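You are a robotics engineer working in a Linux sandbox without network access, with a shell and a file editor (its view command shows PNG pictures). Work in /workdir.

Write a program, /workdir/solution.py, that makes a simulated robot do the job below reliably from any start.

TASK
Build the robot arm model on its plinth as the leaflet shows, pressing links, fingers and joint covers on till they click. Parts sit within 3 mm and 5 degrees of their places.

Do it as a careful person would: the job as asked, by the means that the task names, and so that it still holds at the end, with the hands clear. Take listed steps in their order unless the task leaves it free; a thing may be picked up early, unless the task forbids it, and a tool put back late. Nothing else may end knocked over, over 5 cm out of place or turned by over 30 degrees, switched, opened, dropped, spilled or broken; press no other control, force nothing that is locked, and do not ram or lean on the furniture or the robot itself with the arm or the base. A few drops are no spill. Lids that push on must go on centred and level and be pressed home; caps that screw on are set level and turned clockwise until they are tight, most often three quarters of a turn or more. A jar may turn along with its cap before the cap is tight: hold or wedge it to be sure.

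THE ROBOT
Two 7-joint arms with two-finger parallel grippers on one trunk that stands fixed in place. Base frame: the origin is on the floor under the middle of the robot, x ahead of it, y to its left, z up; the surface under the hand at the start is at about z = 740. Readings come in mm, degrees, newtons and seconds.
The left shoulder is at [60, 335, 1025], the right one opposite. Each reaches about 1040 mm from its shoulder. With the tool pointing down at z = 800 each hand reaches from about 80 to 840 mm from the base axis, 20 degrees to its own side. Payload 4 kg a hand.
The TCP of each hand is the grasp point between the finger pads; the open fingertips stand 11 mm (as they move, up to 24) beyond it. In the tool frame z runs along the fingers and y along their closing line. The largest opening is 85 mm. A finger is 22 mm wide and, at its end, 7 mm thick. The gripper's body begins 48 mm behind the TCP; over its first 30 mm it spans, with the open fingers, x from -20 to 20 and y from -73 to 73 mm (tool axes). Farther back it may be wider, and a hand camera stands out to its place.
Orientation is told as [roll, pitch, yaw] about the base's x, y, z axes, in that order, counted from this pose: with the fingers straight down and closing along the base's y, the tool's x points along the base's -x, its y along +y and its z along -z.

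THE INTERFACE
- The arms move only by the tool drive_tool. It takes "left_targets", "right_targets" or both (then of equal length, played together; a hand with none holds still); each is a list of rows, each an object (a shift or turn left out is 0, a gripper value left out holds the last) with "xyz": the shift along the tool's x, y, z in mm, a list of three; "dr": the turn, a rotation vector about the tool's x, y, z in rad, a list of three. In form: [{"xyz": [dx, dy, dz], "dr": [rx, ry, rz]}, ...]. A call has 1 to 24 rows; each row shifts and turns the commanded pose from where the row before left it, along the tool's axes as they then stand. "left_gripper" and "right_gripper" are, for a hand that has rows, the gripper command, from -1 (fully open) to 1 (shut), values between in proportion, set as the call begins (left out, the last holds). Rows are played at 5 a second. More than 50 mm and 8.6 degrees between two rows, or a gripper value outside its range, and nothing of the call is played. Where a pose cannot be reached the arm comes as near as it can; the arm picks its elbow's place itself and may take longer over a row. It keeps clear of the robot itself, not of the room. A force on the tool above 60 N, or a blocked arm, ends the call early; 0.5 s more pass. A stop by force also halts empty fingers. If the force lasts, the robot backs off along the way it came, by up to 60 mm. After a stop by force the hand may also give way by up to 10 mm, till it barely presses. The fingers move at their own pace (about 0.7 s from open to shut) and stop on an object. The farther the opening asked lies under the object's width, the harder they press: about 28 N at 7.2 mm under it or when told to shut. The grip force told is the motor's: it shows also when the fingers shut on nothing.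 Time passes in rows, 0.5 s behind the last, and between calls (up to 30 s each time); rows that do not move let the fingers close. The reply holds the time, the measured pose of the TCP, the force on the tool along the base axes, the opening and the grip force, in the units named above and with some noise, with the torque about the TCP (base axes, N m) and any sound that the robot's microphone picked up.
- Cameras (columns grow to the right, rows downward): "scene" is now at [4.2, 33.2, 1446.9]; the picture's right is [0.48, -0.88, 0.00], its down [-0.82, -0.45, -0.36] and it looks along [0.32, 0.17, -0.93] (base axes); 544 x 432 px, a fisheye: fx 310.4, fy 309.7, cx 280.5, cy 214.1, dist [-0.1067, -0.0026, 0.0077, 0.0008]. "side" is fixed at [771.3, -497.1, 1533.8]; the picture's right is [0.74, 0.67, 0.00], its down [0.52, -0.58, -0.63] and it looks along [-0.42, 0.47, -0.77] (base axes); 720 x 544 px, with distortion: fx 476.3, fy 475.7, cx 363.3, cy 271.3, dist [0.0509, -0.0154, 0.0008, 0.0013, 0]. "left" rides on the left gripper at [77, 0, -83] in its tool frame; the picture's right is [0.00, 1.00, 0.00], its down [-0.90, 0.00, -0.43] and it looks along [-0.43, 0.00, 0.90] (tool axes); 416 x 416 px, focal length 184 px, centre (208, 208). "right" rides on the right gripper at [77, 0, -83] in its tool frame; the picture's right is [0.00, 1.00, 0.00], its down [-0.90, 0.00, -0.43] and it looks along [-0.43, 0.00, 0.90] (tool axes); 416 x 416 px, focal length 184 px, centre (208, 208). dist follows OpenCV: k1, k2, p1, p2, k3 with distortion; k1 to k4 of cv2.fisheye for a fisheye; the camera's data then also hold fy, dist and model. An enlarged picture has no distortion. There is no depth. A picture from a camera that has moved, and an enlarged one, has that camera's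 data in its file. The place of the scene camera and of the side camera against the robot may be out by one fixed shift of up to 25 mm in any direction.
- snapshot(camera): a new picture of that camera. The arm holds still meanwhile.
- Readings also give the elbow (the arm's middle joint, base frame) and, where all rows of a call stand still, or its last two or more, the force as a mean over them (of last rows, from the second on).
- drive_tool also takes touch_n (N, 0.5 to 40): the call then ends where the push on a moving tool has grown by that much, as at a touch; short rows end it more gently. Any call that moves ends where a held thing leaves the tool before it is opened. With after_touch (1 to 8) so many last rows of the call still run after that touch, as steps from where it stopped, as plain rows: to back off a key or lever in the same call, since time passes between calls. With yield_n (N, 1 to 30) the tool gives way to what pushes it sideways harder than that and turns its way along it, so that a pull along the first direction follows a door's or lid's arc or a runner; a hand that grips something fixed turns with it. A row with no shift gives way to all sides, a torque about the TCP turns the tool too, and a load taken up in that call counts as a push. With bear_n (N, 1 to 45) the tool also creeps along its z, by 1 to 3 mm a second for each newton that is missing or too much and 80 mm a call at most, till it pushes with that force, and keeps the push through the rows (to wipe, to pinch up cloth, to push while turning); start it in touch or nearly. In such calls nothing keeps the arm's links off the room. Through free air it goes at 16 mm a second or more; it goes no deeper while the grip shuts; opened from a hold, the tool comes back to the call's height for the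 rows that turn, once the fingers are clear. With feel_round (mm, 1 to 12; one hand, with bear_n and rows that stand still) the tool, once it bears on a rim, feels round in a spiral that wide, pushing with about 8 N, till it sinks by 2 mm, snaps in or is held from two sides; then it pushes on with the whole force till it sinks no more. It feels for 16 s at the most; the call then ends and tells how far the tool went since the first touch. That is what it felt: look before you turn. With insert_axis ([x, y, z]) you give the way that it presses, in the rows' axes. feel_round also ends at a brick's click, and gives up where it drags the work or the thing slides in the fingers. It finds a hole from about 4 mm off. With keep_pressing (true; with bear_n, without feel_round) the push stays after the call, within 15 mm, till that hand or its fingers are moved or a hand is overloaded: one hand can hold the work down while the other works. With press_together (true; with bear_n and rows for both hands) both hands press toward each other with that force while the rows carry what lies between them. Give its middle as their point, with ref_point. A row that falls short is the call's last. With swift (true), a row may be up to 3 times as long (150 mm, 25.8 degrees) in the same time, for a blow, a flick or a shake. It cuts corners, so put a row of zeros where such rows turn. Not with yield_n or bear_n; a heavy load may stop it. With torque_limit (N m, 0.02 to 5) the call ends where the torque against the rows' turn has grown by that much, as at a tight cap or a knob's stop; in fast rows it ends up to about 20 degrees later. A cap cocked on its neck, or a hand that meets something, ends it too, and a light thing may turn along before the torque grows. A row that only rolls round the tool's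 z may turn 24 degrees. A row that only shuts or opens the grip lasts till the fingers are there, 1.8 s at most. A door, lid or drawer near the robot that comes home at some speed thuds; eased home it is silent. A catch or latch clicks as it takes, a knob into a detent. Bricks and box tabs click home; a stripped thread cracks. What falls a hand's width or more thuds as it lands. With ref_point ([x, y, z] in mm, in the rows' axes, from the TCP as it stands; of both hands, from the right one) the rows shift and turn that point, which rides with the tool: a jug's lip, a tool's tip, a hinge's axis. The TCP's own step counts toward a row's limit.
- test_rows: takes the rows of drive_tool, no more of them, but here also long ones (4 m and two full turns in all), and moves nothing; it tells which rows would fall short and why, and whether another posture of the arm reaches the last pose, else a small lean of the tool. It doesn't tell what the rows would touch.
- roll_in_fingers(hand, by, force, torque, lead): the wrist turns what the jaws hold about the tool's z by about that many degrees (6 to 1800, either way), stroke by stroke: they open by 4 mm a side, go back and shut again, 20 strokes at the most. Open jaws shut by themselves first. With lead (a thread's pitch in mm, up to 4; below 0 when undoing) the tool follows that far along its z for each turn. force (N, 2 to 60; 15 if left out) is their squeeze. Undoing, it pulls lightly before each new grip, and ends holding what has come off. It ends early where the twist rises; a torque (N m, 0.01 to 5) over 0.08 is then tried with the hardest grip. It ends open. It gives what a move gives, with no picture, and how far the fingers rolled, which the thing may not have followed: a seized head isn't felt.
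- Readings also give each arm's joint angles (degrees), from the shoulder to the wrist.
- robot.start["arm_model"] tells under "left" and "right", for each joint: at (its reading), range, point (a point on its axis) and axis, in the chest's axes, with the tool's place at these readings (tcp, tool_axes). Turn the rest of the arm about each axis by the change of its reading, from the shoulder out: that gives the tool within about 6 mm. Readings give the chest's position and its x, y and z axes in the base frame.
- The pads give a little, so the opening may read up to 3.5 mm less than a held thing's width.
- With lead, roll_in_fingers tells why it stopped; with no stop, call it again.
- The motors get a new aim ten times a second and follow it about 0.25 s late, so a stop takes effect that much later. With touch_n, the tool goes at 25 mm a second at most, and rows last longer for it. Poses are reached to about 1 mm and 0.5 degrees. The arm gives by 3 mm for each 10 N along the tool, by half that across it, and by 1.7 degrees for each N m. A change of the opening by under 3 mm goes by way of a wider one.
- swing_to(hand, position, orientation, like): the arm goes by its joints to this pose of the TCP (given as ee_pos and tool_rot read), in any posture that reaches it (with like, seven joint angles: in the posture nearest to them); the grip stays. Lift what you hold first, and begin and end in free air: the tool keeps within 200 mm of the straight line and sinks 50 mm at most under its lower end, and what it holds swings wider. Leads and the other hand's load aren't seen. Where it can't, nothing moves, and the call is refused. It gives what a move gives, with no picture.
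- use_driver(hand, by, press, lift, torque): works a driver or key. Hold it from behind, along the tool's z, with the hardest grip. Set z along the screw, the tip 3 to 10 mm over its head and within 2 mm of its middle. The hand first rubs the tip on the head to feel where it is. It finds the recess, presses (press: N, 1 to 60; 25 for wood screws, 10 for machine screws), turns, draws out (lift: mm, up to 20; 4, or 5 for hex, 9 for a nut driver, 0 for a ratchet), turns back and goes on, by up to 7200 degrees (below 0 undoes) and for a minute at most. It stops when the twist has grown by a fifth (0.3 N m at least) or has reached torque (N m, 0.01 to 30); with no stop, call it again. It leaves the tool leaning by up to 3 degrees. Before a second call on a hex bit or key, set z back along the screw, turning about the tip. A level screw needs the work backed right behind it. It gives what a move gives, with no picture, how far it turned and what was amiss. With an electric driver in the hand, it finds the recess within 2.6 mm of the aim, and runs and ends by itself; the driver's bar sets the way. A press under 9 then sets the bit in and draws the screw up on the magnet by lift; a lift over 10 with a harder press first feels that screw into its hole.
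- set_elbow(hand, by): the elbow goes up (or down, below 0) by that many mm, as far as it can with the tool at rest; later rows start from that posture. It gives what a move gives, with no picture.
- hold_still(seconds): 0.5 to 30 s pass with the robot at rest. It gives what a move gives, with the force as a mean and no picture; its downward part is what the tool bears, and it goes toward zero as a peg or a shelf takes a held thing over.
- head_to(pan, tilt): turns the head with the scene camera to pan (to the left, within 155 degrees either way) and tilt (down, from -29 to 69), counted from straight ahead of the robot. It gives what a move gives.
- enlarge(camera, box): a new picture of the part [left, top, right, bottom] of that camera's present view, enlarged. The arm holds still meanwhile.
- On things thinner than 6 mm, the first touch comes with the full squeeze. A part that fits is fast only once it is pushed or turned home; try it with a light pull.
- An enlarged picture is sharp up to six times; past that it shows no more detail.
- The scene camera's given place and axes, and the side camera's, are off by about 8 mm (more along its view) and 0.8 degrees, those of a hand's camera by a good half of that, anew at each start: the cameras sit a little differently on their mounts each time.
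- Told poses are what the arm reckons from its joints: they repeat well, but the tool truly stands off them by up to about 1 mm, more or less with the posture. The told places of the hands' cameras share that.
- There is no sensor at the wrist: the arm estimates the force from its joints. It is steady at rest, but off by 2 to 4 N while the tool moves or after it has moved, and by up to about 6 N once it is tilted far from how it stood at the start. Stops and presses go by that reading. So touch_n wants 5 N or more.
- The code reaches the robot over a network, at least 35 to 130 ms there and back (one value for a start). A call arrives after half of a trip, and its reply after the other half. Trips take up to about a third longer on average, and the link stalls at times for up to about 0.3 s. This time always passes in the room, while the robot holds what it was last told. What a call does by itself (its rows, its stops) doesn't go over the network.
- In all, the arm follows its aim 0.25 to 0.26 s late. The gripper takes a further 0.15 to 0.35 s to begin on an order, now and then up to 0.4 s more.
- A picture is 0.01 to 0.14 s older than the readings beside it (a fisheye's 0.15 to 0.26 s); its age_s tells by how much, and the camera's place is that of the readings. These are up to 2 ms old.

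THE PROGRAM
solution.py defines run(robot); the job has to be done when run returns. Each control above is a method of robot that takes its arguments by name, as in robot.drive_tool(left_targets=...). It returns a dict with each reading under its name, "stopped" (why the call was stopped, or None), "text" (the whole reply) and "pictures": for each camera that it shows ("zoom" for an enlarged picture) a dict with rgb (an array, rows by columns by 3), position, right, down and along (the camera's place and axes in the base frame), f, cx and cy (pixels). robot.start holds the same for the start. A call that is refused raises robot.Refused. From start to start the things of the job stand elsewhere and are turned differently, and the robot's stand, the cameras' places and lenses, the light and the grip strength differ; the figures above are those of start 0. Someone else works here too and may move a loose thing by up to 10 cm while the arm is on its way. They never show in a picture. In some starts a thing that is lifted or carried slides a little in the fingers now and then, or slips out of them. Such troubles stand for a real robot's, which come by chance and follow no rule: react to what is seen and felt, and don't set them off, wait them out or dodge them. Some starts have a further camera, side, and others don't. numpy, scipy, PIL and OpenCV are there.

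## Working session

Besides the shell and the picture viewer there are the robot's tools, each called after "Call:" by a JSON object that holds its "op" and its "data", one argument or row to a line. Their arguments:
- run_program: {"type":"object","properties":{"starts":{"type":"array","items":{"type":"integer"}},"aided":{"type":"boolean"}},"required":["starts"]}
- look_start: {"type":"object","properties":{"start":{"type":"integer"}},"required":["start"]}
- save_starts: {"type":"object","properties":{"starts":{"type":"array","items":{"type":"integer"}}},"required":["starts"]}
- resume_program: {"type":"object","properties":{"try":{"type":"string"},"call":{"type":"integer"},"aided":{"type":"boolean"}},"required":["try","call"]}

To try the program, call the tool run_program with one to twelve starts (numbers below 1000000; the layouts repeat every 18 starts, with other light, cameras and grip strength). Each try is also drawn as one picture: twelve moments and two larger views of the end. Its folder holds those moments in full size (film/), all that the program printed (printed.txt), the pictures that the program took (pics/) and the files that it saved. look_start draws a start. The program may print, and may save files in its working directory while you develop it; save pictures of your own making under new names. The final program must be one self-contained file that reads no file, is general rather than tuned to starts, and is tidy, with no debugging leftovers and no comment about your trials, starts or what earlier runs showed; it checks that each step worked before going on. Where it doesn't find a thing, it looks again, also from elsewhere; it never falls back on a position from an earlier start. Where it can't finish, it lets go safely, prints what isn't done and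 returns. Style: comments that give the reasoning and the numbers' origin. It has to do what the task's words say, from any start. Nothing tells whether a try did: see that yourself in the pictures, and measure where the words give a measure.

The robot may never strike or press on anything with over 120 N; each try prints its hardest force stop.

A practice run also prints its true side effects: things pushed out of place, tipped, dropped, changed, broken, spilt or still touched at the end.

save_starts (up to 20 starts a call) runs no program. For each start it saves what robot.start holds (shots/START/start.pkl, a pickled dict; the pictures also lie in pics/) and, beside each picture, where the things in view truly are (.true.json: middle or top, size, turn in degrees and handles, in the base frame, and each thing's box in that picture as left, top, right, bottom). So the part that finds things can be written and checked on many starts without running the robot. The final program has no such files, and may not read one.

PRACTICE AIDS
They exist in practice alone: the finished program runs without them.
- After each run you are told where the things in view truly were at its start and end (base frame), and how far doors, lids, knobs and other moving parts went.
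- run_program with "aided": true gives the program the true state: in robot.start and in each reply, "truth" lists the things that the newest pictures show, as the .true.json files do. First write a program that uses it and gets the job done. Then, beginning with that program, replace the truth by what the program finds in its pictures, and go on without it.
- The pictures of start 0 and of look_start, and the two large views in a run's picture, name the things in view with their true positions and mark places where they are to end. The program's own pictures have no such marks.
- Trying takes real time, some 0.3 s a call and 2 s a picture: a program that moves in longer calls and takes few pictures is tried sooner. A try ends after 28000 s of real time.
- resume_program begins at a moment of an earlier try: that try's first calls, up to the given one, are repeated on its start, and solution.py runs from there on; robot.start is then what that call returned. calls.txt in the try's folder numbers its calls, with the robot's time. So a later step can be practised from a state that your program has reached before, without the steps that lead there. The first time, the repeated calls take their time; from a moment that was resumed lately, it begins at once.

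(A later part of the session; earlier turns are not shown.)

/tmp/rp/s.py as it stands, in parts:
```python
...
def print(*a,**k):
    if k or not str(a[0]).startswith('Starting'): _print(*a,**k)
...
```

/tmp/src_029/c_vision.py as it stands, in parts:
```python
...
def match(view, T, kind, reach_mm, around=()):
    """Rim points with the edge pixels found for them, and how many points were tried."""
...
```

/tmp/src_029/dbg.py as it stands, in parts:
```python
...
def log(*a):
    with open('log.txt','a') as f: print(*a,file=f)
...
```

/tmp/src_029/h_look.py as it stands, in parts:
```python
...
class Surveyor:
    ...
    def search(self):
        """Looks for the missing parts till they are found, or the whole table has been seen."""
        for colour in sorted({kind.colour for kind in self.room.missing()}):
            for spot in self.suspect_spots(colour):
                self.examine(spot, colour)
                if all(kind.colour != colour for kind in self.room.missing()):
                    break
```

Call:
{"op": "run_program", "data": {
  "starts": [38,40,41,42,44,45,46,49,50,51,52,53]
}}

```text
start 38: the program ran to its end; ended at 1142 s after 711 calls; force stops 0; side effects: none; picture: runs/029_start38/film.png
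truly, at the start (base frame, mm): model plinth middle [422.0, -190.0, 753.0], turned -13.0 degrees; shoulder post middle [366.0, 27.0, 755.0], turned -58.0 degrees; upper arm link middle [354.0, 208.0, 753.0], turned 105.0 degrees; forearm link middle [549.0, 48.0, 752.0], turned -82.0 degrees; gripper body middle [284.0, -123.0, 751.0], turned -179.0 degrees; gripper finger middle [493.0, -320.0, 746.0], turned -3.0 degrees; gripper finger middle [524.0, -59.0, 746.0], turned 97.0 degrees; large joint cover middle [611.0, -354.0, 746.0], turned 173.0 degrees; medium joint cover middle [552.0, -220.0, 746.0], turned -100.0 degrees; small joint cover middle [450.0, -77.0, 746.0], turned -59.0 degrees; robot model leaflet middle [769.0, -88.0, 873.0], turned -85.0 degrees; orange t-shirt middle [453.0, -616.0, 756.0], its own corners (two of the hem, then the upper outer ends) [[313.0, -707.0, 742.0], [425.0, -579.0, 741.0], [474.0, -584.0, 745.0], [256.0, -637.0, 749.0]], the middle of its top edge [442.0, -510.0, 743.0], 33% lying open
truly, at the end (base frame, mm): model plinth middle [500.0, -32.0, 753.0], turned 179.0 degrees; shoulder post middle [518.0, -51.0, 795.0], turned 179.0 degrees; upper arm link middle [533.0, -31.0, 862.0], turned 179.0 degrees; forearm link middle [500.0, -15.0, 917.0], turned 179.0 degrees; gripper body middle [444.0, 0.0, 914.0], turned 179.0 degrees; gripper finger middle [428.0, 8.0, 875.0], turned 179.0 degrees; gripper finger middle [462.0, 7.0, 876.0], turned 179.0 degrees; large joint cover middle [518.0, -24.0, 817.0], turned 4.0 degrees; medium joint cover middle [552.0, -7.0, 909.0], turned -10.0 degrees; small joint cover middle [444.0, 9.0, 928.0], turned -177.0 degrees; orange t-shirt middle [453.0, -616.0, 756.0],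 its own corners (two of the hem, then the upper outer ends) [[313.0, -707.0, 742.0], [425.0, -579.0, 741.0], [474.0, -584.0, 745.0], [256.0, -637.0, 749.0]], the middle of its top edge [442.0, -510.0, 743.0], 33% lying open
The model is built.

start 40: the program ran to its end; ended at 1128 s after 690 calls; force stops 0; side effects: none; picture: runs/029_start40/film.png
truly, at the start (base frame, mm): model plinth middle [675.0, 89.0, 753.0], turned -35.0 degrees; shoulder post middle [731.0, 231.0, 755.0], turned 33.0 degrees; upper arm link middle [349.0, 223.0, 753.0], turned 144.0 degrees; forearm link middle [594.0, 325.0, 752.0], turned -172.0 degrees; gripper body middle [599.0, -42.0, 751.0], turned -132.0 degrees; gripper finger middle [907.0, 11.0, 746.0], turned -40.0 degrees; gripper finger middle [786.0, -281.0, 746.0], turned 154.0 degrees; large joint cover middle [508.0, 203.0, 746.0], turned -101.0 degrees; medium joint cover middle [689.0, -75.0, 746.0], turned 68.0 degrees; small joint cover middle [933.0, -83.0, 746.0], turned -24.0 degrees
truly, at the end (base frame, mm): model plinth middle [540.0, 70.0, 753.0], turned -180.0 degrees; shoulder post middle [558.0, 51.0, 795.0], turned -180.0 degrees; upper arm link middle [573.0, 71.0, 862.0], turned -180.0 degrees; forearm link middle [540.0, 87.0, 917.0], turned -180.0 degrees; gripper body middle [484.0, 100.0, 914.0], turned -180.0 degrees; gripper finger middle [502.0, 108.0, 876.0], turned -180.0 degrees; gripper finger middle [468.0, 108.0, 876.0], turned -180.0 degrees; large joint cover middle [558.0, 78.0, 817.0], turned -9.0 degrees; medium joint cover middle [592.0, 95.0, 909.0], turned 176.0 degrees; small joint cover middle [484.0, 109.0, 928.0], turned -179.0 degrees
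The model is built.

start 41: the program ran to its end; ended at 1512 s after 928 calls; force stops 0; side effects: none; picture: runs/029_start41/film.png
truly, at the start (base frame, mm): model plinth middle [539.0, 63.0, 753.0], turned 164.0 degrees; shoulder post middle [392.0, -70.0, 755.0], turned -107.0 degrees; upper arm link middle [407.0, 208.0, 753.0], turned 93.0 degrees; forearm link middle [563.0, 268.0, 752.0], turned 129.0 degrees; gripper body middle [550.0, -146.0, 751.0], turned 42.0 degrees; gripper finger middle [287.0, -28.0, 746.0], turned -129.0 degrees; gripper finger middle [338.0, -218.0, 746.0], turned -16.0 degrees; large joint cover middle [369.0, -374.0, 746.0], turned 59.0 degrees; medium joint cover middle [462.0, -224.0, 746.0], turned -162.0 degrees; small joint cover middle [257.0, -99.0, 746.0], turned -166.0 degrees; orange t-shirt middle [453.0, -516.0, 756.0], its own corners (two of the hem, then the upper outer ends) [[313.0, -607.0, 742.0], [425.0, -479.0, 741.0], [474.0, -484.0, 745.0], [256.0, -537.0, 749.0]], the middle of its top edge [442.0, -410.0, 743.0], 33% lying open; robot model leaflet middle [757.0, 30.0, 873.0], turned -89.0 degrees
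truly, at the end (base frame, mm): model plinth middle [500.0, -31.0, 753.0], turned 180.0 degrees; shoulder post middle [518.0, -50.0, 795.0], turned 180.0 degrees; upper arm link middle [534.0, -30.0, 862.0], turned 180.0 degrees; forearm link middle [501.0, -14.0, 917.0], turned 180.0 degrees; gripper body middle [445.0, 0.0, 915.0], turned 180.0 degrees; gripper finger middle [462.0, 8.0, 877.0], turned 180.0 degrees; gripper finger middle [428.0, 8.0, 876.0], turned 180.0 degrees; large joint cover middle [518.0, -23.0, 817.0], turned 179.0 degrees; medium joint cover middle [553.0, -6.0, 909.0], turned -1.0 degrees; small joint cover middle [445.0, 9.0, 929.0], turned -1.0 degrees; orange t-shirt middle [453.0, -516.0, 756.0], its own corners (two of the hem, then the upper outer ends) [[313.0, -607.0, 742.0], [425.0, -479.0, 741.0], [474.0, -484.0, 745.0], [256.0, -537.0, 749.0]], the middle of its top edge [442.0, -410.0, 743.0], 33% lying open
The model is built.

start 42: the program ran to its end; ended at 1311 s after 794 calls; force stops 0; side effects: none; picture: runs/029_start42/film.png
truly, at the start (base frame, mm): model plinth middle [462.0, 119.0, 753.0], turned 30.0 degrees; shoulder post middle [288.0, 94.0, 755.0], turned -128.0 degrees; upper arm link middle [340.0, 305.0, 753.0], turned 13.0 degrees; forearm link middle [532.0, 295.0, 752.0], turned 86.0 degrees; gripper body middle [274.0, -55.0, 751.0], turned 110.0 degrees; gripper finger middle [386.0, -149.0, 746.0], turned -136.0 degrees; gripper finger middle [394.0, -285.0, 746.0], turned 143.0 degrees; large joint cover middle [529.0, -99.0, 746.0], turned 9.0 degrees; medium joint cover middle [623.0, -99.0, 746.0], turned -135.0 degrees; small joint cover middle [590.0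, -192.0, 746.0], turned -45.0 degrees; robot model leaflet middle [768.0, 112.0, 873.0], turned -90.0 degrees
truly, at the end (base frame, mm): model plinth middle [519.0, 10.0, 753.0], turned -180.0 degrees; shoulder post middle [538.0, -9.0, 795.0], turned -180.0 degrees; upper arm link middle [553.0, 11.0, 861.0], turned -180.0 degrees; forearm link middle [521.0, 27.0, 918.0], turned -180.0 degrees; gripper body middle [465.0, 40.0, 915.0], turned -180.0 degrees; gripper finger middle [482.0, 48.0, 877.0], turned -180.0 degrees; gripper finger middle [448.0, 48.0, 877.0], turned -180.0 degrees; large joint cover middle [538.0, 18.0, 817.0], turned -178.0 degrees; medium joint cover middle [573.0, 35.0, 909.0], turned -2.0 degrees; small joint cover middle [465.0, 49.0, 930.0], turned 177.0 degrees; orange t-shirt middle [453.0, -516.0, 756.0], its own corners (two of the hem, then the upper outer ends) [[313.0, -607.0, 742.0], [425.0, -479.0, 741.0], [474.0, -484.0, 745.0], [256.0, -537.0, 749.0]], the middle of its top edge [442.0, -410.0, 743.0], 33% lying open
The model is built.

start 44: the program ran to its end; ended at 1116 s after 677 calls; force stops 0; side effects: none; picture: runs/029_start44/film.png
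truly, at the start (base frame, mm): model plinth middle [636.0, -1.0, 753.0], turned 146.0 degrees; shoulder post middle [389.0, -86.0, 755.0], turned -55.0 degrees; upper arm link middle [431.0, 335.0, 753.0], turned -110.0 degrees; forearm link middle [615.0, 214.0, 752.0], turned 119.0 degrees; gripper body middle [623.0, -182.0, 751.0], turned 71.0 degrees; gripper finger middle [591.0, -290.0, 746.0], turned 167.0 degrees; gripper finger middle [429.0, -361.0, 746.0], turned 23.0 degrees; large joint cover middle [412.0, -247.0, 746.0], turned 94.0 degrees; medium joint cover middle [501.0, -4.0, 746.0], turned 78.0 degrees; small joint cover middle [408.0, -173.0, 746.0], turned -70.0 degrees; robot model leaflet middle [867.0, 128.0, 873.0], turned -91.0 degrees; orange t-shirt middle [553.0, -516.0, 756.0], its own corners (two of the hem, then the upper outer ends) [[413.0, -607.0, 742.0], [525.0, -479.0, 741.0], [574.0, -484.0, 745.0], [356.0, -537.0, 749.0]], the middle of its top edge [542.0, -410.0, 743.0], 33% lying open
truly, at the end (base frame, mm): model plinth middle [521.0, 10.0, 753.0], turned -180.0 degrees; shoulder post middle [539.0, -9.0, 795.0], turned -180.0 degrees; upper arm link middle [554.0, 11.0, 862.0], turned -180.0 degrees; forearm link middle [521.0, 27.0, 917.0], turned -180.0 degrees; gripper body middle [465.0, 41.0, 915.0], turned -180.0 degrees; gripper finger middle [483.0, 48.0, 877.0], turned -180.0 degrees; gripper finger middle [449.0, 48.0, 876.0], turned -180.0 degrees; large joint cover middle [539.0, 18.0, 817.0], turned 25.0 degrees; medium joint cover middle [573.0, 35.0, 909.0], turned 171.0 degrees; small joint cover middle [465.0, 50.0, 929.0], turned -175.0 degrees; orange t-shirt middle [553.0, -516.0, 756.0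], its own corners (two of the hem, then the upper outer ends) [[413.0, -607.0, 742.0], [525.0, -479.0, 741.0], [574.0, -484.0, 745.0], [356.0, -537.0, 749.0]], the middle of its top edge [542.0, -410.0, 743.0], 33% lying open
The model is built.

start 45: the program ran to its end; ended at 1078 s after 638 calls; force stops 0; side effects: none; picture: runs/029_start45/film.png
truly, at the start (base frame, mm): model plinth middle [558.0, -155.0, 753.0], turned -88.0 degrees; shoulder post middle [415.0, 25.0, 755.0], turned -136.0 degrees; upper arm link middle [483.0, 283.0, 753.0], turned 33.0 degrees; forearm link middle [720.0, 263.0, 752.0], turned 94.0 degrees; gripper body middle [415.0, -333.0, 751.0], turned -170.0 degrees; gripper finger middle [432.0, -129.0, 746.0], turned -58.0 degrees; gripper finger middle [607.0, 121.0, 746.0], turned -59.0 degrees; large joint cover middle [400.0, -207.0, 746.0], turned 111.0 degrees; medium joint cover middle [717.0, -199.0, 746.0], turned 111.0 degrees; small joint cover middle [536.0, -318.0, 746.0], turned 23.0 degrees; orange t-shirt middle [553.0, -516.0, 756.0], its own corners (two of the hem, then the upper outer ends) [[413.0, -607.0, 742.0], [525.0, -479.0, 741.0], [574.0, -484.0, 745.0], [356.0, -537.0, 749.0]], the middle of its top edge [542.0, -410.0, 743.0], 33% lying open; robot model leaflet middle [875.0, -46.0, 873.0], turned -89.0 degrees
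truly, at the end (base frame, mm): model plinth middle [580.0, -9.0, 753.0], turned -180.0 degrees; shoulder post middle [599.0, -29.0, 795.0], turned -180.0 degrees; upper arm link middle [614.0, -9.0, 862.0], turned -180.0 degrees; forearm link middle [581.0, 8.0, 918.0], turned -180.0 degrees; gripper body middle [525.0, 21.0, 915.0], turned -180.0 degrees; gripper finger middle [508.0, 29.0, 877.0], turned -180.0 degrees; gripper finger middle [542.0, 29.0, 877.0], turned -180.0 degrees; large joint cover middle [599.0, -2.0, 817.0], turned 5.0 degrees; medium joint cover middle [633.0, 16.0, 909.0], turned 6.0 degrees; small joint cover middle [525.0, 30.0, 930.0], turned 179.0 degrees; orange t-shirt middle [553.0, -516.0, 756.0], its own corners (two of the hem, then the upper outer ends) [[413.0, -607.0, 742.0], [525.0, -479.0, 741.0], [574.0, -484.0, 745.0], [356.0, -537.0, 749.0]], the middle of its top edge [542.0, -410.0, 743.0], 33% lying open
The model is built.

start 46: the program ran to its end; ended at 1118 s after 695 calls; force stops 0; side effects: none; picture: runs/029_start46/film.png
truly, at the start (base frame, mm): model plinth middle [575.0, -44.0, 753.0], turned -46.0 degrees; shoulder post middle [401.0, 25.0, 755.0], turned 52.0 degrees; upper arm link middle [374.0, 240.0, 753.0], turned 42.0 degrees; forearm link middle [661.0, 143.0, 752.0], turned -159.0 degrees; gripper body middle [325.0, -137.0, 751.0], turned -26.0 degrees; gripper finger middle [653.0, -171.0, 746.0], turned -89.0 degrees; gripper finger middle [568.0, -367.0, 746.0], turned 101.0 degrees; large joint cover middle [565.0, -281.0, 746.0], turned -74.0 degrees; medium joint cover middle [670.0, -274.0, 746.0], turned 48.0 degrees; small joint cover middle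 [417.0, -232.0, 746.0], turned -84.0 degrees; orange t-shirt middle [503.0, -566.0, 756.0], its own corners (two of the hem, then the upper outer ends) [[363.0, -657.0, 742.0], [475.0, -529.0, 741.0], [524.0, -534.0, 745.0], [306.0, -587.0, 749.0]], the middle of its top edge [492.0, -460.0, 743.0], 33% lying open; robot model leaflet middle [821.0, -138.0, 873.0], turned -88.0 degrees
truly, at the end (base frame, mm): model plinth middle [520.0, -10.0, 753.0], turned -180.0 degrees; shoulder post middle [538.0, -29.0, 795.0], turned -180.0 degrees; upper arm link middle [553.0, -10.0, 862.0], turned -180.0 degrees; forearm link middle [520.0, 7.0, 918.0], turned -180.0 degrees; gripper body middle [464.0, 20.0, 916.0], turned -180.0 degrees; gripper finger middle [481.0, 28.0, 878.0], turned -180.0 degrees; gripper finger middle [448.0, 28.0, 878.0], turned -180.0 degrees; large joint cover middle [538.0, -3.0, 817.0], turned -2.0 degrees; medium joint cover middle [572.0, 15.0, 909.0], turned 178.0 degrees; small joint cover middle [464.0, 29.0, 930.0], turned -162.0 degrees; orange t-shirt middle [503.0, -566.0, 756.0], its own corners (two of the hem, then the upper outer ends) [[363.0, -657.0, 742.0], [475.0, -529.0, 741.0], [524.0, -534.0, 745.0], [306.0, -587.0, 749.0]], the middle of its top edge [492.0, -460.0, 743.0], 33% lying open
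The model is built.

start 49: the program ran to its end; ended at 1002 s after 636 calls; force stops 0; side effects: none; picture: runs/029_start49/film.png
truly, at the start (base frame, mm): model plinth middle [494.0, -7.0, 753.0], turned -98.0 degrees; shoulder post middle [323.0, 33.0, 755.0], turned 4.0 degrees; upper arm link middle [362.0, 249.0, 753.0], turned 86.0 degrees; forearm link middle [561.0, 242.0, 752.0], turned 99.0 degrees; gripper body middle [357.0, -252.0, 751.0], turned -48.0 degrees; gripper finger middle [612.0, -355.0, 746.0], turned 123.0 degrees; gripper finger middle [642.0, -146.0, 746.0], turned 12.0 degrees; large joint cover middle [609.0, 114.0, 746.0], turned 96.0 degrees; medium joint cover middle [471.0, -151.0, 746.0], turned 125.0 degrees; small joint cover middle [398.0, -144.0, 746.0], turned 16.0 degrees; robot model leaflet middle [839.0, 2.0, 873.0], turned -89.0 degrees
truly, at the end (base frame, mm): model plinth middle [521.0, -10.0, 753.0], turned 180.0 degrees; shoulder post middle [540.0, -30.0, 795.0], turned 180.0 degrees; upper arm link middle [555.0, -10.0, 862.0], turned 180.0 degrees; forearm link middle [522.0, 7.0, 918.0], turned 180.0 degrees; gripper body middle [466.0, 20.0, 915.0], turned 180.0 degrees; gripper finger middle [449.0, 28.0, 877.0], turned 180.0 degrees; gripper finger middle [483.0, 28.0, 877.0], turned 180.0 degrees; large joint cover middle [540.0, -3.0, 817.0], turned 20.0 degrees; medium joint cover middle [574.0, 14.0, 909.0], turned 3.0 degrees; small joint cover middle [466.0, 29.0, 930.0], turned 179.0 degrees; orange t-shirt middle [503.0, -566.0, 756.0], its own corners (two of the hem, then the upper outer ends) [[363.0, -657.0, 742.0], [475.0, -529.0, 741.0], [524.0, -534.0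, 745.0], [306.0, -587.0, 749.0]], the middle of its top edge [492.0, -460.0, 743.0], 33% lying open
The model is built.

start 50: the program ran to its end; ended at 1120 s after 674 calls; force stops 0; side effects: none; picture: runs/029_start50/film.png
truly, at the start (base frame, mm): model plinth middle [496.0, -186.0, 753.0], turned -166.0 degrees; shoulder post middle [486.0, 44.0, 755.0], turned -76.0 degrees; upper arm link middle [321.0, 209.0, 753.0], turned 0.0 degrees; forearm link middle [594.0, 161.0, 752.0], turned -84.0 degrees; gripper body middle [615.0, 31.0, 751.0], turned -117.0 degrees; gripper finger middle [565.0, -342.0, 746.0], turned 91.0 degrees; gripper finger middle [495.0, -419.0, 746.0], turned 97.0 degrees; large joint cover middle [639.0, -329.0, 746.0], turned 151.0 degrees; medium joint cover middle [326.0, -318.0, 746.0], turned -57.0 degrees; small joint cover middle [439.0, -310.0, 746.0], turned -124.0 degrees; orange t-shirt middle [503.0, -616.0, 756.0], its own corners (two of the hem, then the upper outer ends) [[363.0, -707.0, 742.0], [475.0, -579.0, 741.0], [524.0, -584.0, 745.0], [306.0, -637.0, 749.0]], the middle of its top edge [492.0, -510.0, 743.0], 33% lying open; robot model leaflet middle [808.0, -171.0, 873.0], turned -96.0 degrees
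truly, at the end (base frame, mm): model plinth middle [540.0, -70.0, 753.0], turned -180.0 degrees; shoulder post middle [558.0, -89.0, 795.0], turned -180.0 degrees; upper arm link middle [573.0, -69.0, 862.0], turned -180.0 degrees; forearm link middle [541.0, -53.0, 918.0], turned -180.0 degrees; gripper body middle [485.0, -40.0, 916.0], turned -180.0 degrees; gripper finger middle [501.0, -32.0, 878.0], turned -180.0 degrees; gripper finger middle [468.0, -32.0, 878.0], turned -180.0 degrees; large joint cover middle [558.0, -62.0, 817.0], turned 60.0 degrees; medium joint cover middle [593.0, -45.0, 909.0], turned -177.0 degrees; small joint cover middle [485.0, -30.0, 930.0], turned -3.0 degrees; orange t-shirt middle [503.0, -616.0, 756.0], its own corners (two of the hem, then the upper outer ends) [[363.0, -707.0, 742.0], [475.0, -579.0, 741.0], [524.0, -584.0, 745.0], [306.0, -637.0, 749.0]], the middle of its top edge [492.0, -510.0, 743.0], 33% lying open
The model is built.

start 51: the program ran to its end; ended at 1226 s after 770 calls; force stops 0; side effects: none; picture: runs/029_start51/film.png
truly, at the start (base frame, mm): model plinth middle [407.0, -139.0, 753.0], turned -111.0 degrees; shoulder post middle [489.0, 48.0, 755.0], turned 172.0 degrees; upper arm link middle [351.0, 143.0, 753.0], turned -76.0 degrees; forearm link middle [574.0, 224.0, 752.0], turned -88.0 degrees; gripper body middle [544.0, -142.0, 751.0], turned -29.0 degrees; gripper finger middle [607.0, 52.0, 746.0], turned -135.0 degrees; gripper finger middle [641.0, -70.0, 746.0], turned 124.0 degrees; large joint cover middle [312.0, 26.0, 746.0], turned 171.0 degrees; medium joint cover middle [372.0, -9.0, 746.0], turned 91.0 degrees; small joint cover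 middle [455.0, -319.0, 746.0], turned -115.0 degrees; orange t-shirt middle [503.0, -566.0, 756.0], its own corners (two of the hem, then the upper outer ends) [[363.0, -657.0, 742.0], [475.0, -529.0, 741.0], [524.0, -534.0, 745.0], [306.0, -587.0, 749.0]], the middle of its top edge [492.0, -460.0, 743.0], 33% lying open; robot model leaflet middle [808.0, -93.0, 873.0], turned -91.0 degrees
truly, at the end (base frame, mm): model plinth middle [499.0, -29.0, 753.0], turned 180.0 degrees; shoulder post middle [517.0, -49.0, 795.0], turned 180.0 degrees; upper arm link middle [533.0, -29.0, 862.0], turned 180.0 degrees; forearm link middle [501.0, -12.0, 918.0], turned 180.0 degrees; gripper body middle [445.0, 1.0, 915.0], turned 180.0 degrees; gripper finger middle [462.0, 9.0, 877.0], turned 180.0 degrees; gripper finger middle [428.0, 9.0, 877.0], turned 180.0 degrees; large joint cover middle [518.0, -22.0, 817.0], turned 1.0 degrees; medium joint cover middle [553.0, -5.0, 909.0], turned 50.0 degrees; small joint cover middle [445.0, 11.0, 929.0], turned -4.0 degrees; orange t-shirt middle [503.0, -566.0, 756.0], its own corners (two of the hem, then the upper outer ends) [[363.0, -657.0, 742.0], [475.0, -529.0, 741.0], [524.0, -534.0, 745.0], [306.0, -587.0, 749.0]], the middle of its top edge [492.0, -460.0, 743.0], 33% lying open
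The model is built.

start 52: the program ran to its end; ended at 1019 s after 634 calls; force stops 0; side effects: none; picture: runs/029_start52/film.png
truly, at the start (base frame, mm): model plinth middle [585.0, -13.0, 753.0], turned 62.0 degrees; shoulder post middle [346.0, -34.0, 755.0], turned -157.0 degrees; upper arm link middle [376.0, 319.0, 753.0], turned 126.0 degrees; forearm link middle [552.0, 209.0, 752.0], turned -116.0 degrees; gripper body middle [527.0, -209.0, 751.0], turned -11.0 degrees; gripper finger middle [574.0, -326.0, 746.0], turned -1.0 degrees; gripper finger middle [364.0, -243.0, 746.0], turned 154.0 degrees; large joint cover middle [345.0, 143.0, 746.0], turned 162.0 degrees; medium joint cover middle [456.0, 103.0, 746.0], turned -40.0 degrees; small joint cover middle [682.0, -180.0, 746.0], turned 54.0 degrees; orange t-shirt middle [503.0, -516.0, 756.0], its own corners (two of the hem, then the upper outer ends) [[363.0, -607.0, 742.0], [474.0, -479.0, 741.0], [523.0, -484.0, 745.0], [305.0, -537.0, 749.0]], the middle of its top edge [492.0, -410.0, 743.0], 33% lying open; robot model leaflet middle [830.0, -64.0, 873.0], turned -87.0 degrees
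truly, at the end (base frame, mm): model plinth middle [521.0, -10.0, 753.0], turned 180.0 degrees; shoulder post middle [539.0, -29.0, 795.0], turned 180.0 degrees; upper arm link middle [554.0, -10.0, 862.0], turned 180.0 degrees; forearm link middle [522.0, 7.0, 918.0], turned 180.0 degrees; gripper body middle [466.0, 21.0, 916.0], turned 180.0 degrees; gripper finger middle [449.0, 28.0, 878.0], turned 180.0 degrees; gripper finger middle [483.0, 28.0, 878.0], turned 180.0 degrees; large joint cover middle [539.0, -2.0, 817.0], turned -1.0 degrees; medium joint cover middle [574.0, 15.0, 909.0], turned -179.0 degrees; small joint cover middle [466.0, 30.0, 930.0], turned 177.0 degrees; orange t-shirt middle [503.0, -516.0, 756.0], its own corners (two of the hem, then the upper outer ends) [[363.0, -607.0, 742.0], [474.0, -479.0, 741.0], [523.0, -484.0, 745.0], [305.0, -537.0, 749.0]], the middle of its top edge [492.0, -410.0, 743.0], 33% lying open
The model is built.

start 53: the program ran to its end; ended at 1038 s after 620 calls; force stops 0; side effects: none; picture: runs/029_start53/film.png
truly, at the start (base frame, mm): model plinth middle [414.0, 42.0, 753.0], turned -92.0 degrees; shoulder post middle [276.0, 105.0, 755.0], turned -126.0 degrees; upper arm link middle [308.0, 326.0, 753.0], turned -97.0 degrees; forearm link middle [526.0, 233.0, 752.0], turned 66.0 degrees; gripper body middle [601.0, -264.0, 751.0], turned 143.0 degrees; gripper finger middle [518.0, -15.0, 746.0], turned 34.0 degrees; gripper finger middle [536.0, 75.0, 746.0], turned 134.0 degrees; large joint cover middle [415.0, 211.0, 746.0], turned -11.0 degrees; medium joint cover middle [377.0, -278.0, 746.0], turned 169.0 degrees; small joint cover middle [490.0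, -115.0, 746.0], turned 47.0 degrees; robot model leaflet middle [742.0, 81.0, 873.0], turned -96.0 degrees; orange t-shirt middle [453.0, -516.0, 756.0], its own corners (two of the hem, then the upper outer ends) [[313.0, -607.0, 742.0], [425.0, -479.0, 741.0], [474.0, -484.0, 745.0], [256.0, -537.0, 749.0]], the middle of its top edge [442.0, -410.0, 743.0], 33% lying open
truly, at the end (base frame, mm): model plinth middle [500.0, -30.0, 753.0], turned -180.0 degrees; shoulder post middle [518.0, -50.0, 795.0], turned -180.0 degrees; upper arm link middle [533.0, -30.0, 862.0], turned -180.0 degrees; forearm link middle [501.0, -13.0, 918.0], turned -180.0 degrees; gripper body middle [445.0, 0.0, 915.0], turned -180.0 degrees; gripper finger middle [428.0, 8.0, 877.0], turned -180.0 degrees; gripper finger middle [462.0, 8.0, 877.0], turned -180.0 degrees; large joint cover middle [518.0, -23.0, 817.0], turned -180.0 degrees; medium joint cover middle [553.0, -5.0, 909.0], turned 0.0 degrees; small joint cover middle [445.0, 9.0, 930.0], turned 179.0 degrees; orange t-shirt middle [453.0, -516.0, 756.0], its own corners (two of the hem, then the upper outer ends) [[313.0, -607.0, 742.0], [425.0, -479.0, 741.0], [474.0, -484.0, 745.0], [256.0, -537.0, 749.0]], the middle of its top edge [442.0, -410.0, 743.0], 33% lying open
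The model is built.
```

```bash
cd /workdir; for r in runs/029_*; do echo "== $r $(grep -c '^PRESS' $r/log.txt) presses"; grep "^TROUBLE\|^CRASH\|REFUSED\|^EXAMINE\|^SHOVE" $r/log.txt | cut -c1-170; done
```

```text
== runs/029_start38 53 presses
== runs/029_start40 45 presses
== runs/029_start41 41 presses
TROUBLE 0 right arm: stopped in row 4 (right hand): the held thing left the tool; the commanded pose is now the measured one
EXAMINE [394.48 -69.33 751.8 ] 4 ('shoulder post', 0, array([392.37, -72.18, 749.93]), 'low', np.float64(0.0), '') 
TROUBLE 4 the inner finger cannot be made out in the fingers
TROUBLE 4 left arm: stopped (left hand): the held thing left the tool; the commanded pose is now the measured one
EXAMINE [430.14  63.95 751.8 ] 4 ('finger', 88, array([432.17,  62.87, 746.82]), 'low', np.float64(0.0), '') 
EXAMINE [368.36  68.28 751.8 ] 4 ('finger', 5, array([370.6 ,  76.39, 746.48]), 'low', np.float64(0.0), '') 
TROUBLE 5 left arm: stopped (left hand): the held thing left the tool; the commanded pose is now the measured one
EXAMINE [ 347.24 -175.11  751.8 ] 4 ('finger', 3, array([ 350.06, -182.26,  746.15]), 'low', np.float64(0.0), '') 
TROUBLE 8 left arm: stopped (left hand): the held thing left the tool; the commanded pose is now the measured one
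EXAMINE [ 346.51 -244.    751.8 ] 4 ('large cover', 1, array([ 364.2 , -258.66,  745.57]), 'low', np.float64(0.0), '') 
== runs/029_start42 38 presses
TROUBLE 4 the inner finger cannot be made out in the fingers
TROUBLE 6 left arm: stopped (left hand): the held thing left the tool; the commanded pose is now the measured one
EXAMINE [404.6  137.12 752.04] 4 ('small cover', 90, array([404.36, 137.27, 753.03]), 'low', np.float64(0.0), '') 
EXAMINE [366.36 175.9  752.04] 4 ('small cover', 1, array([370.71, 175.07, 745.75]), 'low', np.float64(0.0), '') 
TROUBLE 8 left arm: stopped (left hand): the held thing left the tool; the commanded pose is now the measured one
EXAMINE [373.06 142.12 752.04] 4 ('large cover', 1, array([390.35, 149.54, 745.79]), 'low', np.float64(0.0), '') 
== runs/029_start44 40 presses
TROUBLE 0 the fingers missed the plinth
== runs/029_start45 39 presses
== runs/029_start46 42 presses
TROUBLE 0 the fingers missed the plinth
== runs/029_start49 44 presses
== runs/029_start50 43 presses
== runs/029_start51 45 presses
TROUBLE 4 left arm: stopped (left hand): the held thing left the tool; the commanded pose is now the measured one
EXAMINE [365.05  40.5  752.06] 4 ('finger', 1, array([366.24,  42.28, 746.16]), 'low', np.float64(0.0), '') 
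== runs/029_start52 43 presses
== runs/029_start53 40 presses
```

```bash
cd /workdir; python3 - <<'EOF'
import glob,re,collections,numpy as np
H=collections.defaultdict(list);L=collections.defaultdict(list);M=[];R=collections.defaultdict(list);C=[]
for r in sorted(glob.glob('runs/029_*')):
    step=None;n=0;last=None
    for l in open(r+'/log.txt'):
        if l.startswith('STEP'):
            step=l[5:].strip()
        elif l.startswith('HOME'):
            *a,v=l.split()[1:]; H[' '.join(a)].append(float(v))
        elif l.startswith('LOAD'):
            m=re.match(r'LOAD ([a-z ]+) ([\d.]+)',l); L[m[1]].append(float(m[2]))
        elif l.startswith('MODEL'): M.append((float(l.split()[2]),r[-2:],step))
        elif l.startswith('CAL'): C.append((r[-2:],l[:150].strip()))
        if l.startswith('PRESS'):
            last=l
            if float(l.split()[1])<-2.5 and float(l.split()[1])!=-1: pass
        elif last and not l.startswith('   #'):
            p=last.split(); R[step].append(('S' if 'snap' in last else 'x')+'%s/%s'%(p[3],p[5])); last=None
for k,v in H.items(): print('HOME',k,sorted(v)[:4])
for k,v in L.items(): print('LOAD',k,sorted(v)[:5])
print('MODEL',sorted(M)[:10])
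for k,v in R.items(): print(k,' '.join(v))
print([ (c[0],c[1].split()[2],re.search(r'miss \[(.*?)\]',c[1])[1]) for c in C])
EOF
```

```text
HOME shoulder post [1.0, 1.0, 1.0, 1.0]
HOME upper arm [1.0, 1.0, 1.0, 1.0]
HOME forearm [0.99, 0.99, 0.99, 0.99]
HOME gripper body [1.0, 1.0, 1.0, 1.0]
HOME inner finger [1.0, 1.0, 1.0, 1.0]
HOME outer finger [1.0, 1.0, 1.0, 1.0]
HOME small cover [1.0, 1.0, 1.0, 1.0]
HOME medium cover [1.0, 1.0, 1.0, 1.0]
HOME large cover [1.0, 1.0, 1.0, 1.0]
LOAD shoulder post [0.93, 0.95, 0.95, 0.96, 0.96]
LOAD upper arm [0.74, 0.82, 0.83, 0.83, 0.84]
LOAD forearm [0.76, 0.79, 0.8, 0.8, 0.8]
LOAD gripper body [0.87, 0.91, 0.97, 0.98, 0.98]
LOAD finger [0.13, 0.15, 0.16, 0.18, 0.79]
LOAD small cover [0.55, 0.92, 0.97, 0.99, 0.99]
LOAD medium cover [0.66, 0.93, 0.95, 0.95, 0.96]
LOAD large cover [0.0, 0.0, 0.0, 0.0, 0.0]
MODEL [(0.62, '38', 'upper arm'), (0.66, '44', 'upper arm'), (0.67, '40', 'upper arm'), (0.67, '52', 'upper arm'), (0.68, '42', 'upper arm'), (0.68, '45', 'upper arm'), (0.69, '38', 'gripper body'), (0.69, '40', 'gripper body'), (0.7, '38', 'forearm'), (0.71, '46', 'upper arm')]
shoulder post x-1.7/10.1 x-1.4/10.0 x-1.4/8.0 x-1.6/8.0 x-1.6/9.5 x-0.3/10.0 x-0.7/9.6 x-1.6/10.7 x-1.3/9.8 x-1.6/9.2 x-1.2/9.1 x-1.2/9.4
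upper arm S-3.6/11.3 x5.1/8.1 S-1.5/5.5 S-0.6/3.3 S0.5/-0.6 S-0.5/4.5 S-0.6/6.0 S-0.6/5.7 S-0.7/4.1 S-1.7/4.7 S-1.2/5.0 S-0.6/5.1 S-0.3/2.3
forearm S-2.7/2.9 S-0.5/6.5 S-0.2/2.1 S-0.5/1.7 S-0.4/4.7 S-0.9/3.8 S-2.3/2.7 S-1.2/6.4 S-1.1/3.1 S-2.0/3.7 S-1.6/4.0 S-0.6/2.3
gripper body S-2.4/3.5 S-1.6/3.3 S-1.3/5.1 S-0.9/3.6 S-0.7/3.9 S-0.7/2.1 S-1.1/1.6 S-1.3/3.9 S-1.7/4.7 S-1.7/4.0 S-1.2/5.6 S-1.1/1.6
inner finger S-1.6/2.8 S-1.2/3.4 S-0.6/3.7 S-1.1/2.4 S-0.5/4.5 S-0.3/3.1 S0.1/3.0 S-0.9/3.5 S-0.9/3.1 S-0.2/2.8 S-1.0/2.7 S-0.8/0.5
outer finger S-2.2/3.0 S-1.7/4.1 S-1.3/2.4 S-2.1/5.0 S-1.3/2.6 S-0.8/1.8 S-1.4/4.0 S-1.2/1.9 S-1.0/3.3 S-4.1/1.6 S-1.0/3.7 S-1.4/2.0
small cover S-2.3/2.0 S-2.5/4.2 S-0.7/0.9 S-2.5/1.7 S-2.0/1.2 S-0.3/0.7 S-1.1/0.9 S-0.7/1.6 S-1.4/2.9 S-1.5/3.0 S-1.2/2.3 S-2.1/2.8
medium cover S-2.8/1.1 S-2.2/4.6 S-1.9/1.1 S-1.9/4.5 S-1.4/2.7 S-1.0/1.2 S-1.9/3.2 S-2.0/2.9 S-1.3/2.9 S-1.7/2.9 S-1.8/2.9 S-0.7/2.2
large cover S-2.4/3.9 S-1.3/4.4 S-0.9/3.3 S0.0/4.3 S-1.0/1.9 S-1.0/2.3 S-1.1/2.3 S-0.9/1.8 S-1.0/5.0 S-1.1/1.9 S-1.6/2.0 S-0.6/3.5
[('38', '8', '0.17 0.37'), ('38', '6', '0.18 0.3 '), ('40', '8', '0.06 0.18'), ('40', '8', '0.12 0.28'), ('41', '8', '0.13 0.28'), ('41', '8', '0.08 0.2 '), ('42', '8', '0.09 0.2 '), ('42', '8', '0.11 0.28'), ('44', '8', '0.05 0.12'), ('44', '8', '0.18 0.32'), ('45', '6', '0.15 0.32'), ('45', '8', '0.09 0.31'), ('46', '8', '0.08 0.2 '), ('46', '8', '0.08 0.25'), ('49', '8', '0.08 0.22'), ('49', '8', '0.09 0.23'), ('50', '8', '0.17 0.4 '), ('50', '8', '0.06 0.18'), ('51', '8', '0.06 0.17'), ('51', '8', '0.08 0.18'), ('52', '8', '0.07 0.26'), ('52', '8', '0.12 0.34'), ('53', '8', '0.11 0.36'), ('53', '8', '0.11 0.35')]
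```

```bash
cd /workdir; grep -n "LOAD large" runs/029_*/log.txt | cut -c1-130 | head -40; grep -n "^CAL" runs/029_start38/log.txt runs/029_start45/log.txt | cut -c1-200; grep -n "LOAD finger 0.1" runs/029_*/log.txt | cut -c1-130; ls runs/029_start41 | grep jpg | head -70 | tr '\n' ' '; cat mont.py | head -20
```

```text
runs/029_start38/log.txt:692:LOAD large cover 0.7 [-0.   -0.28  0.4 ] [ 0.01 -0.65  0.06] 
runs/029_start38/log.txt:694:LOAD large cover 1.0 [-0.54  0.31  0.65] [-0.02  0.53  0.03] 
runs/029_start40/log.txt:663:LOAD large cover 1.0 [-0.26  0.68  0.07] [-0.03 -0.78 -0.05] 
runs/029_start40/log.txt:665:LOAD large cover 0.95 [-0.34  0.19 -0.15] [ 0.05  0.62 -0.09] 
runs/029_start41/log.txt:842:LOAD large cover 0.57 [-0.37  0.21  0.06] [ 0.   -0.41  0.02] 
runs/029_start41/log.txt:844:LOAD large cover 0.96 [-0.26  0.11  0.07] [ 0.05  0.36 -0.03] 
runs/029_start42/log.txt:729:LOAD large cover 0.0 [0. 0. 0.] [0. 0. 0.] 
runs/029_start42/log.txt:731:LOAD large cover 0.9 [-0.16  0.33 -0.45] [ 0.06  0.   -0.06] 
runs/029_start44/log.txt:645:LOAD large cover 0.0 [0. 0. 0.] [0. 0. 0.] 
runs/029_start44/log.txt:647:LOAD large cover 0.96 [-0.93  0.31  0.23] [ 0.02  0.3  -0.09] 
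runs/029_start45/log.txt:603:LOAD large cover 0.0 [0. 0. 0.] [0. 0. 0.] 
runs/029_start45/log.txt:605:LOAD large cover 0.94 [-0.83  0.44 -0.58] [ 0.02 -0.28 -0.12] 
runs/029_start46/log.txt:666:LOAD large cover 0.7 [-0.22 -0.36 -0.31] [-0.   -0.85  0.06] 
runs/029_start46/log.txt:668:LOAD large cover 0.87 [-0.39 -0.1   0.  ] [0.04 0.67 0.01] 
runs/029_start49/log.txt:605:LOAD large cover 0.0 [0. 0. 0.] [0. 0. 0.] 
runs/029_start49/log.txt:607:LOAD large cover 0.95 [-0.48  0.42 -0.32] [ 0.16  0.22 -0.23] 
runs/029_start50/log.txt:645:LOAD large cover 0.0 [0. 0. 0.] [0. 0. 0.] 
runs/029_start50/log.txt:647:LOAD large cover 0.97 [-0.41  0.08 -0.26] [ 0.07  0.21 -0.01] 
runs/029_start51/log.txt:738:LOAD large cover 0.52 [-0.47  0.37 -0.17] [-0.01 -0.25 -0.02] 
runs/029_start51/log.txt:740:LOAD large cover 0.95 [-0.12 -0.17  0.05] [ 0.05  0.03 -0.11] 
runs/029_start52/log.txt:606:LOAD large cover 0.9 [-1.02 -0.59 -0.95] [-0.01 -1.28  0.02] 
runs/029_start52/log.txt:608:LOAD large cover 0.9 [-0.59  0.14  0.68] [ 0.03  0.92 -0.06] 
runs/029_start53/log.txt:587:LOAD large cover 0.0 [0. 0. 0.] [0. 0. 0.] 
runs/029_start53/log.txt:589:LOAD large cover 0.93 [-0.52  0.18 -0.87] [ 0.07  0.22 -0.09] 
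runs/029_start38/log.txt:49:CAL right 8 [ 0.81 -2.59 -0.48] [0.29 0.33 0.09] level 740.02 miss [0.17 0.37] own [0.85 0.24 0.34 0.4  0.5  0.36]  -13.4
runs/029_start38/log.txt:78:CAL left 6 [ 0.84  1.95 -0.54] [-0.54  0.23  0.1 ] level 739.6 miss [0.18 0.3 ] own [0.52 0.29 0.27 0.33 0.45 0.41]  -13.4
runs/029_start45/log.txt:46:CAL right 6 [ 1.13 -4.21  0.85] [ 0.15 -0.14 -0.36] level 739.98 miss [0.15 0.32] own [0.31 0.17 0.29 0.22 0.22 0.25]  -87.6
runs/029_start45/log.txt:73:CAL left 8 [-1.1   1.52  0.67] [-0.36  0.29  0.34] level 739.87 miss [0.09 0.31] own [0.17 0.24 0.39 0.25 0.17 0.21]  -87.5
runs/029_start41/log.txt:371:LOAD finger 0.18 [-0.58 -0.86 -0.65] [ 0.03  0.2  -0.  ] 
runs/029_start41/log.txt:373:LOAD finger 0.13 [-0.47 -0.2  -0.5 ] [ 0.01  0.12 -0.01] 
runs/029_start42/log.txt:331:LOAD finger 0.16 [0.8  0.5  0.12] [-0.02  0.71  0.  ] 
runs/029_start42/log.txt:333:LOAD finger 0.15 [0.84 0.22 0.14] [-0.01  0.71 -0.01] 
v001_load_201.jpg v002_load_204.jpg v003_model_205.jpg v004_model_223.jpg v005_home_224.jpg v006_load_241.jpg v007_load_244.jpg v008_model_245.jpg v009_model_267.jpg v010_home_268.jpg v011_load_287.jpg v012_load_291.jpg v013_model_293.jpg v014_model_314.jpg v015_home_315.jpg v016_load_338.jpg v017_load_342.jpg v018_model_344.jpg v019_model_365.jpg v020_home_366.jpg v021_load_388.jpg v022_load_392.jpg v023_load_521.jpg v024_load_525.jpg v025_model_527.jpg v026_model_548.jpg v027_home_549.jpg v028_load_628.jpg v029_load_632.jpg v030_model_634.jpg v031_model_655.jpg v032_home_656.jpg v033_load_678.jpg v034_load_682.jpg v035_model_684.jpg v036_model_704.jpg v037_home_705.jpg v038_load_734.jpg v039_load_738.jpg v040_model_740.jpg v041_model_757.jpg v042_home_758.jpg v043_load_885.jpg v044_load_889.jpg v045_model_891.jpg v046_model_910.jpg v047_home_911.jpg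 v048_model_917.jpg v049_home_918.jpg v050_home_919.jpg v051_home_920.jpg v052_home_921.jpg v053_home_922.jpg import sys,pickle,cv2,numpy as np
def load(f):
    if f.endswith('.pkl'): return pickle.load(open(f,'rb'))['rgb'][...,::-1].copy()
    return cv2.imread(f)
def mont(fs,out,cols=3,size=416,gamma=1.0,flip=False):
    ims=[]
    for f in fs:
        im=load(f) if isinstance(f,str) else f
        if flip: im=im[::-1,::-1]
        s=size/max(im.shape[:2]); im=cv2.resize(im,None,fx=s,fy=s,interpolation=cv2.INTER_CUBIC if s>1 else cv2.INTER_AREA)
        im=(255*(im/255.)**gamma).astype(np.uint8)
        c=np.zeros((size,size,3),np.uint8); c[:im.shape[0],:im.shape[1]]=im[:size,:size]
        if isinstance(f,str): cv2.putText(c,f.split('/')[-1].split('.')[0],(3,14),0,0.5,(255,0,255),1)
        ims.append(c)
    while len(ims)%cols: ims.append(np.zeros_like(ims[0]))
    cv2.imwrite(out,np.vstack([np.hstack(ims[i:i+cols]) for i in range(0,len(ims),cols)]))
if __name__=='__main__':
    mont(sys.argv[5:],sys.argv[1],int(sys.argv[2]),int(sys.argv[3]),float(sys.argv[4]))
```

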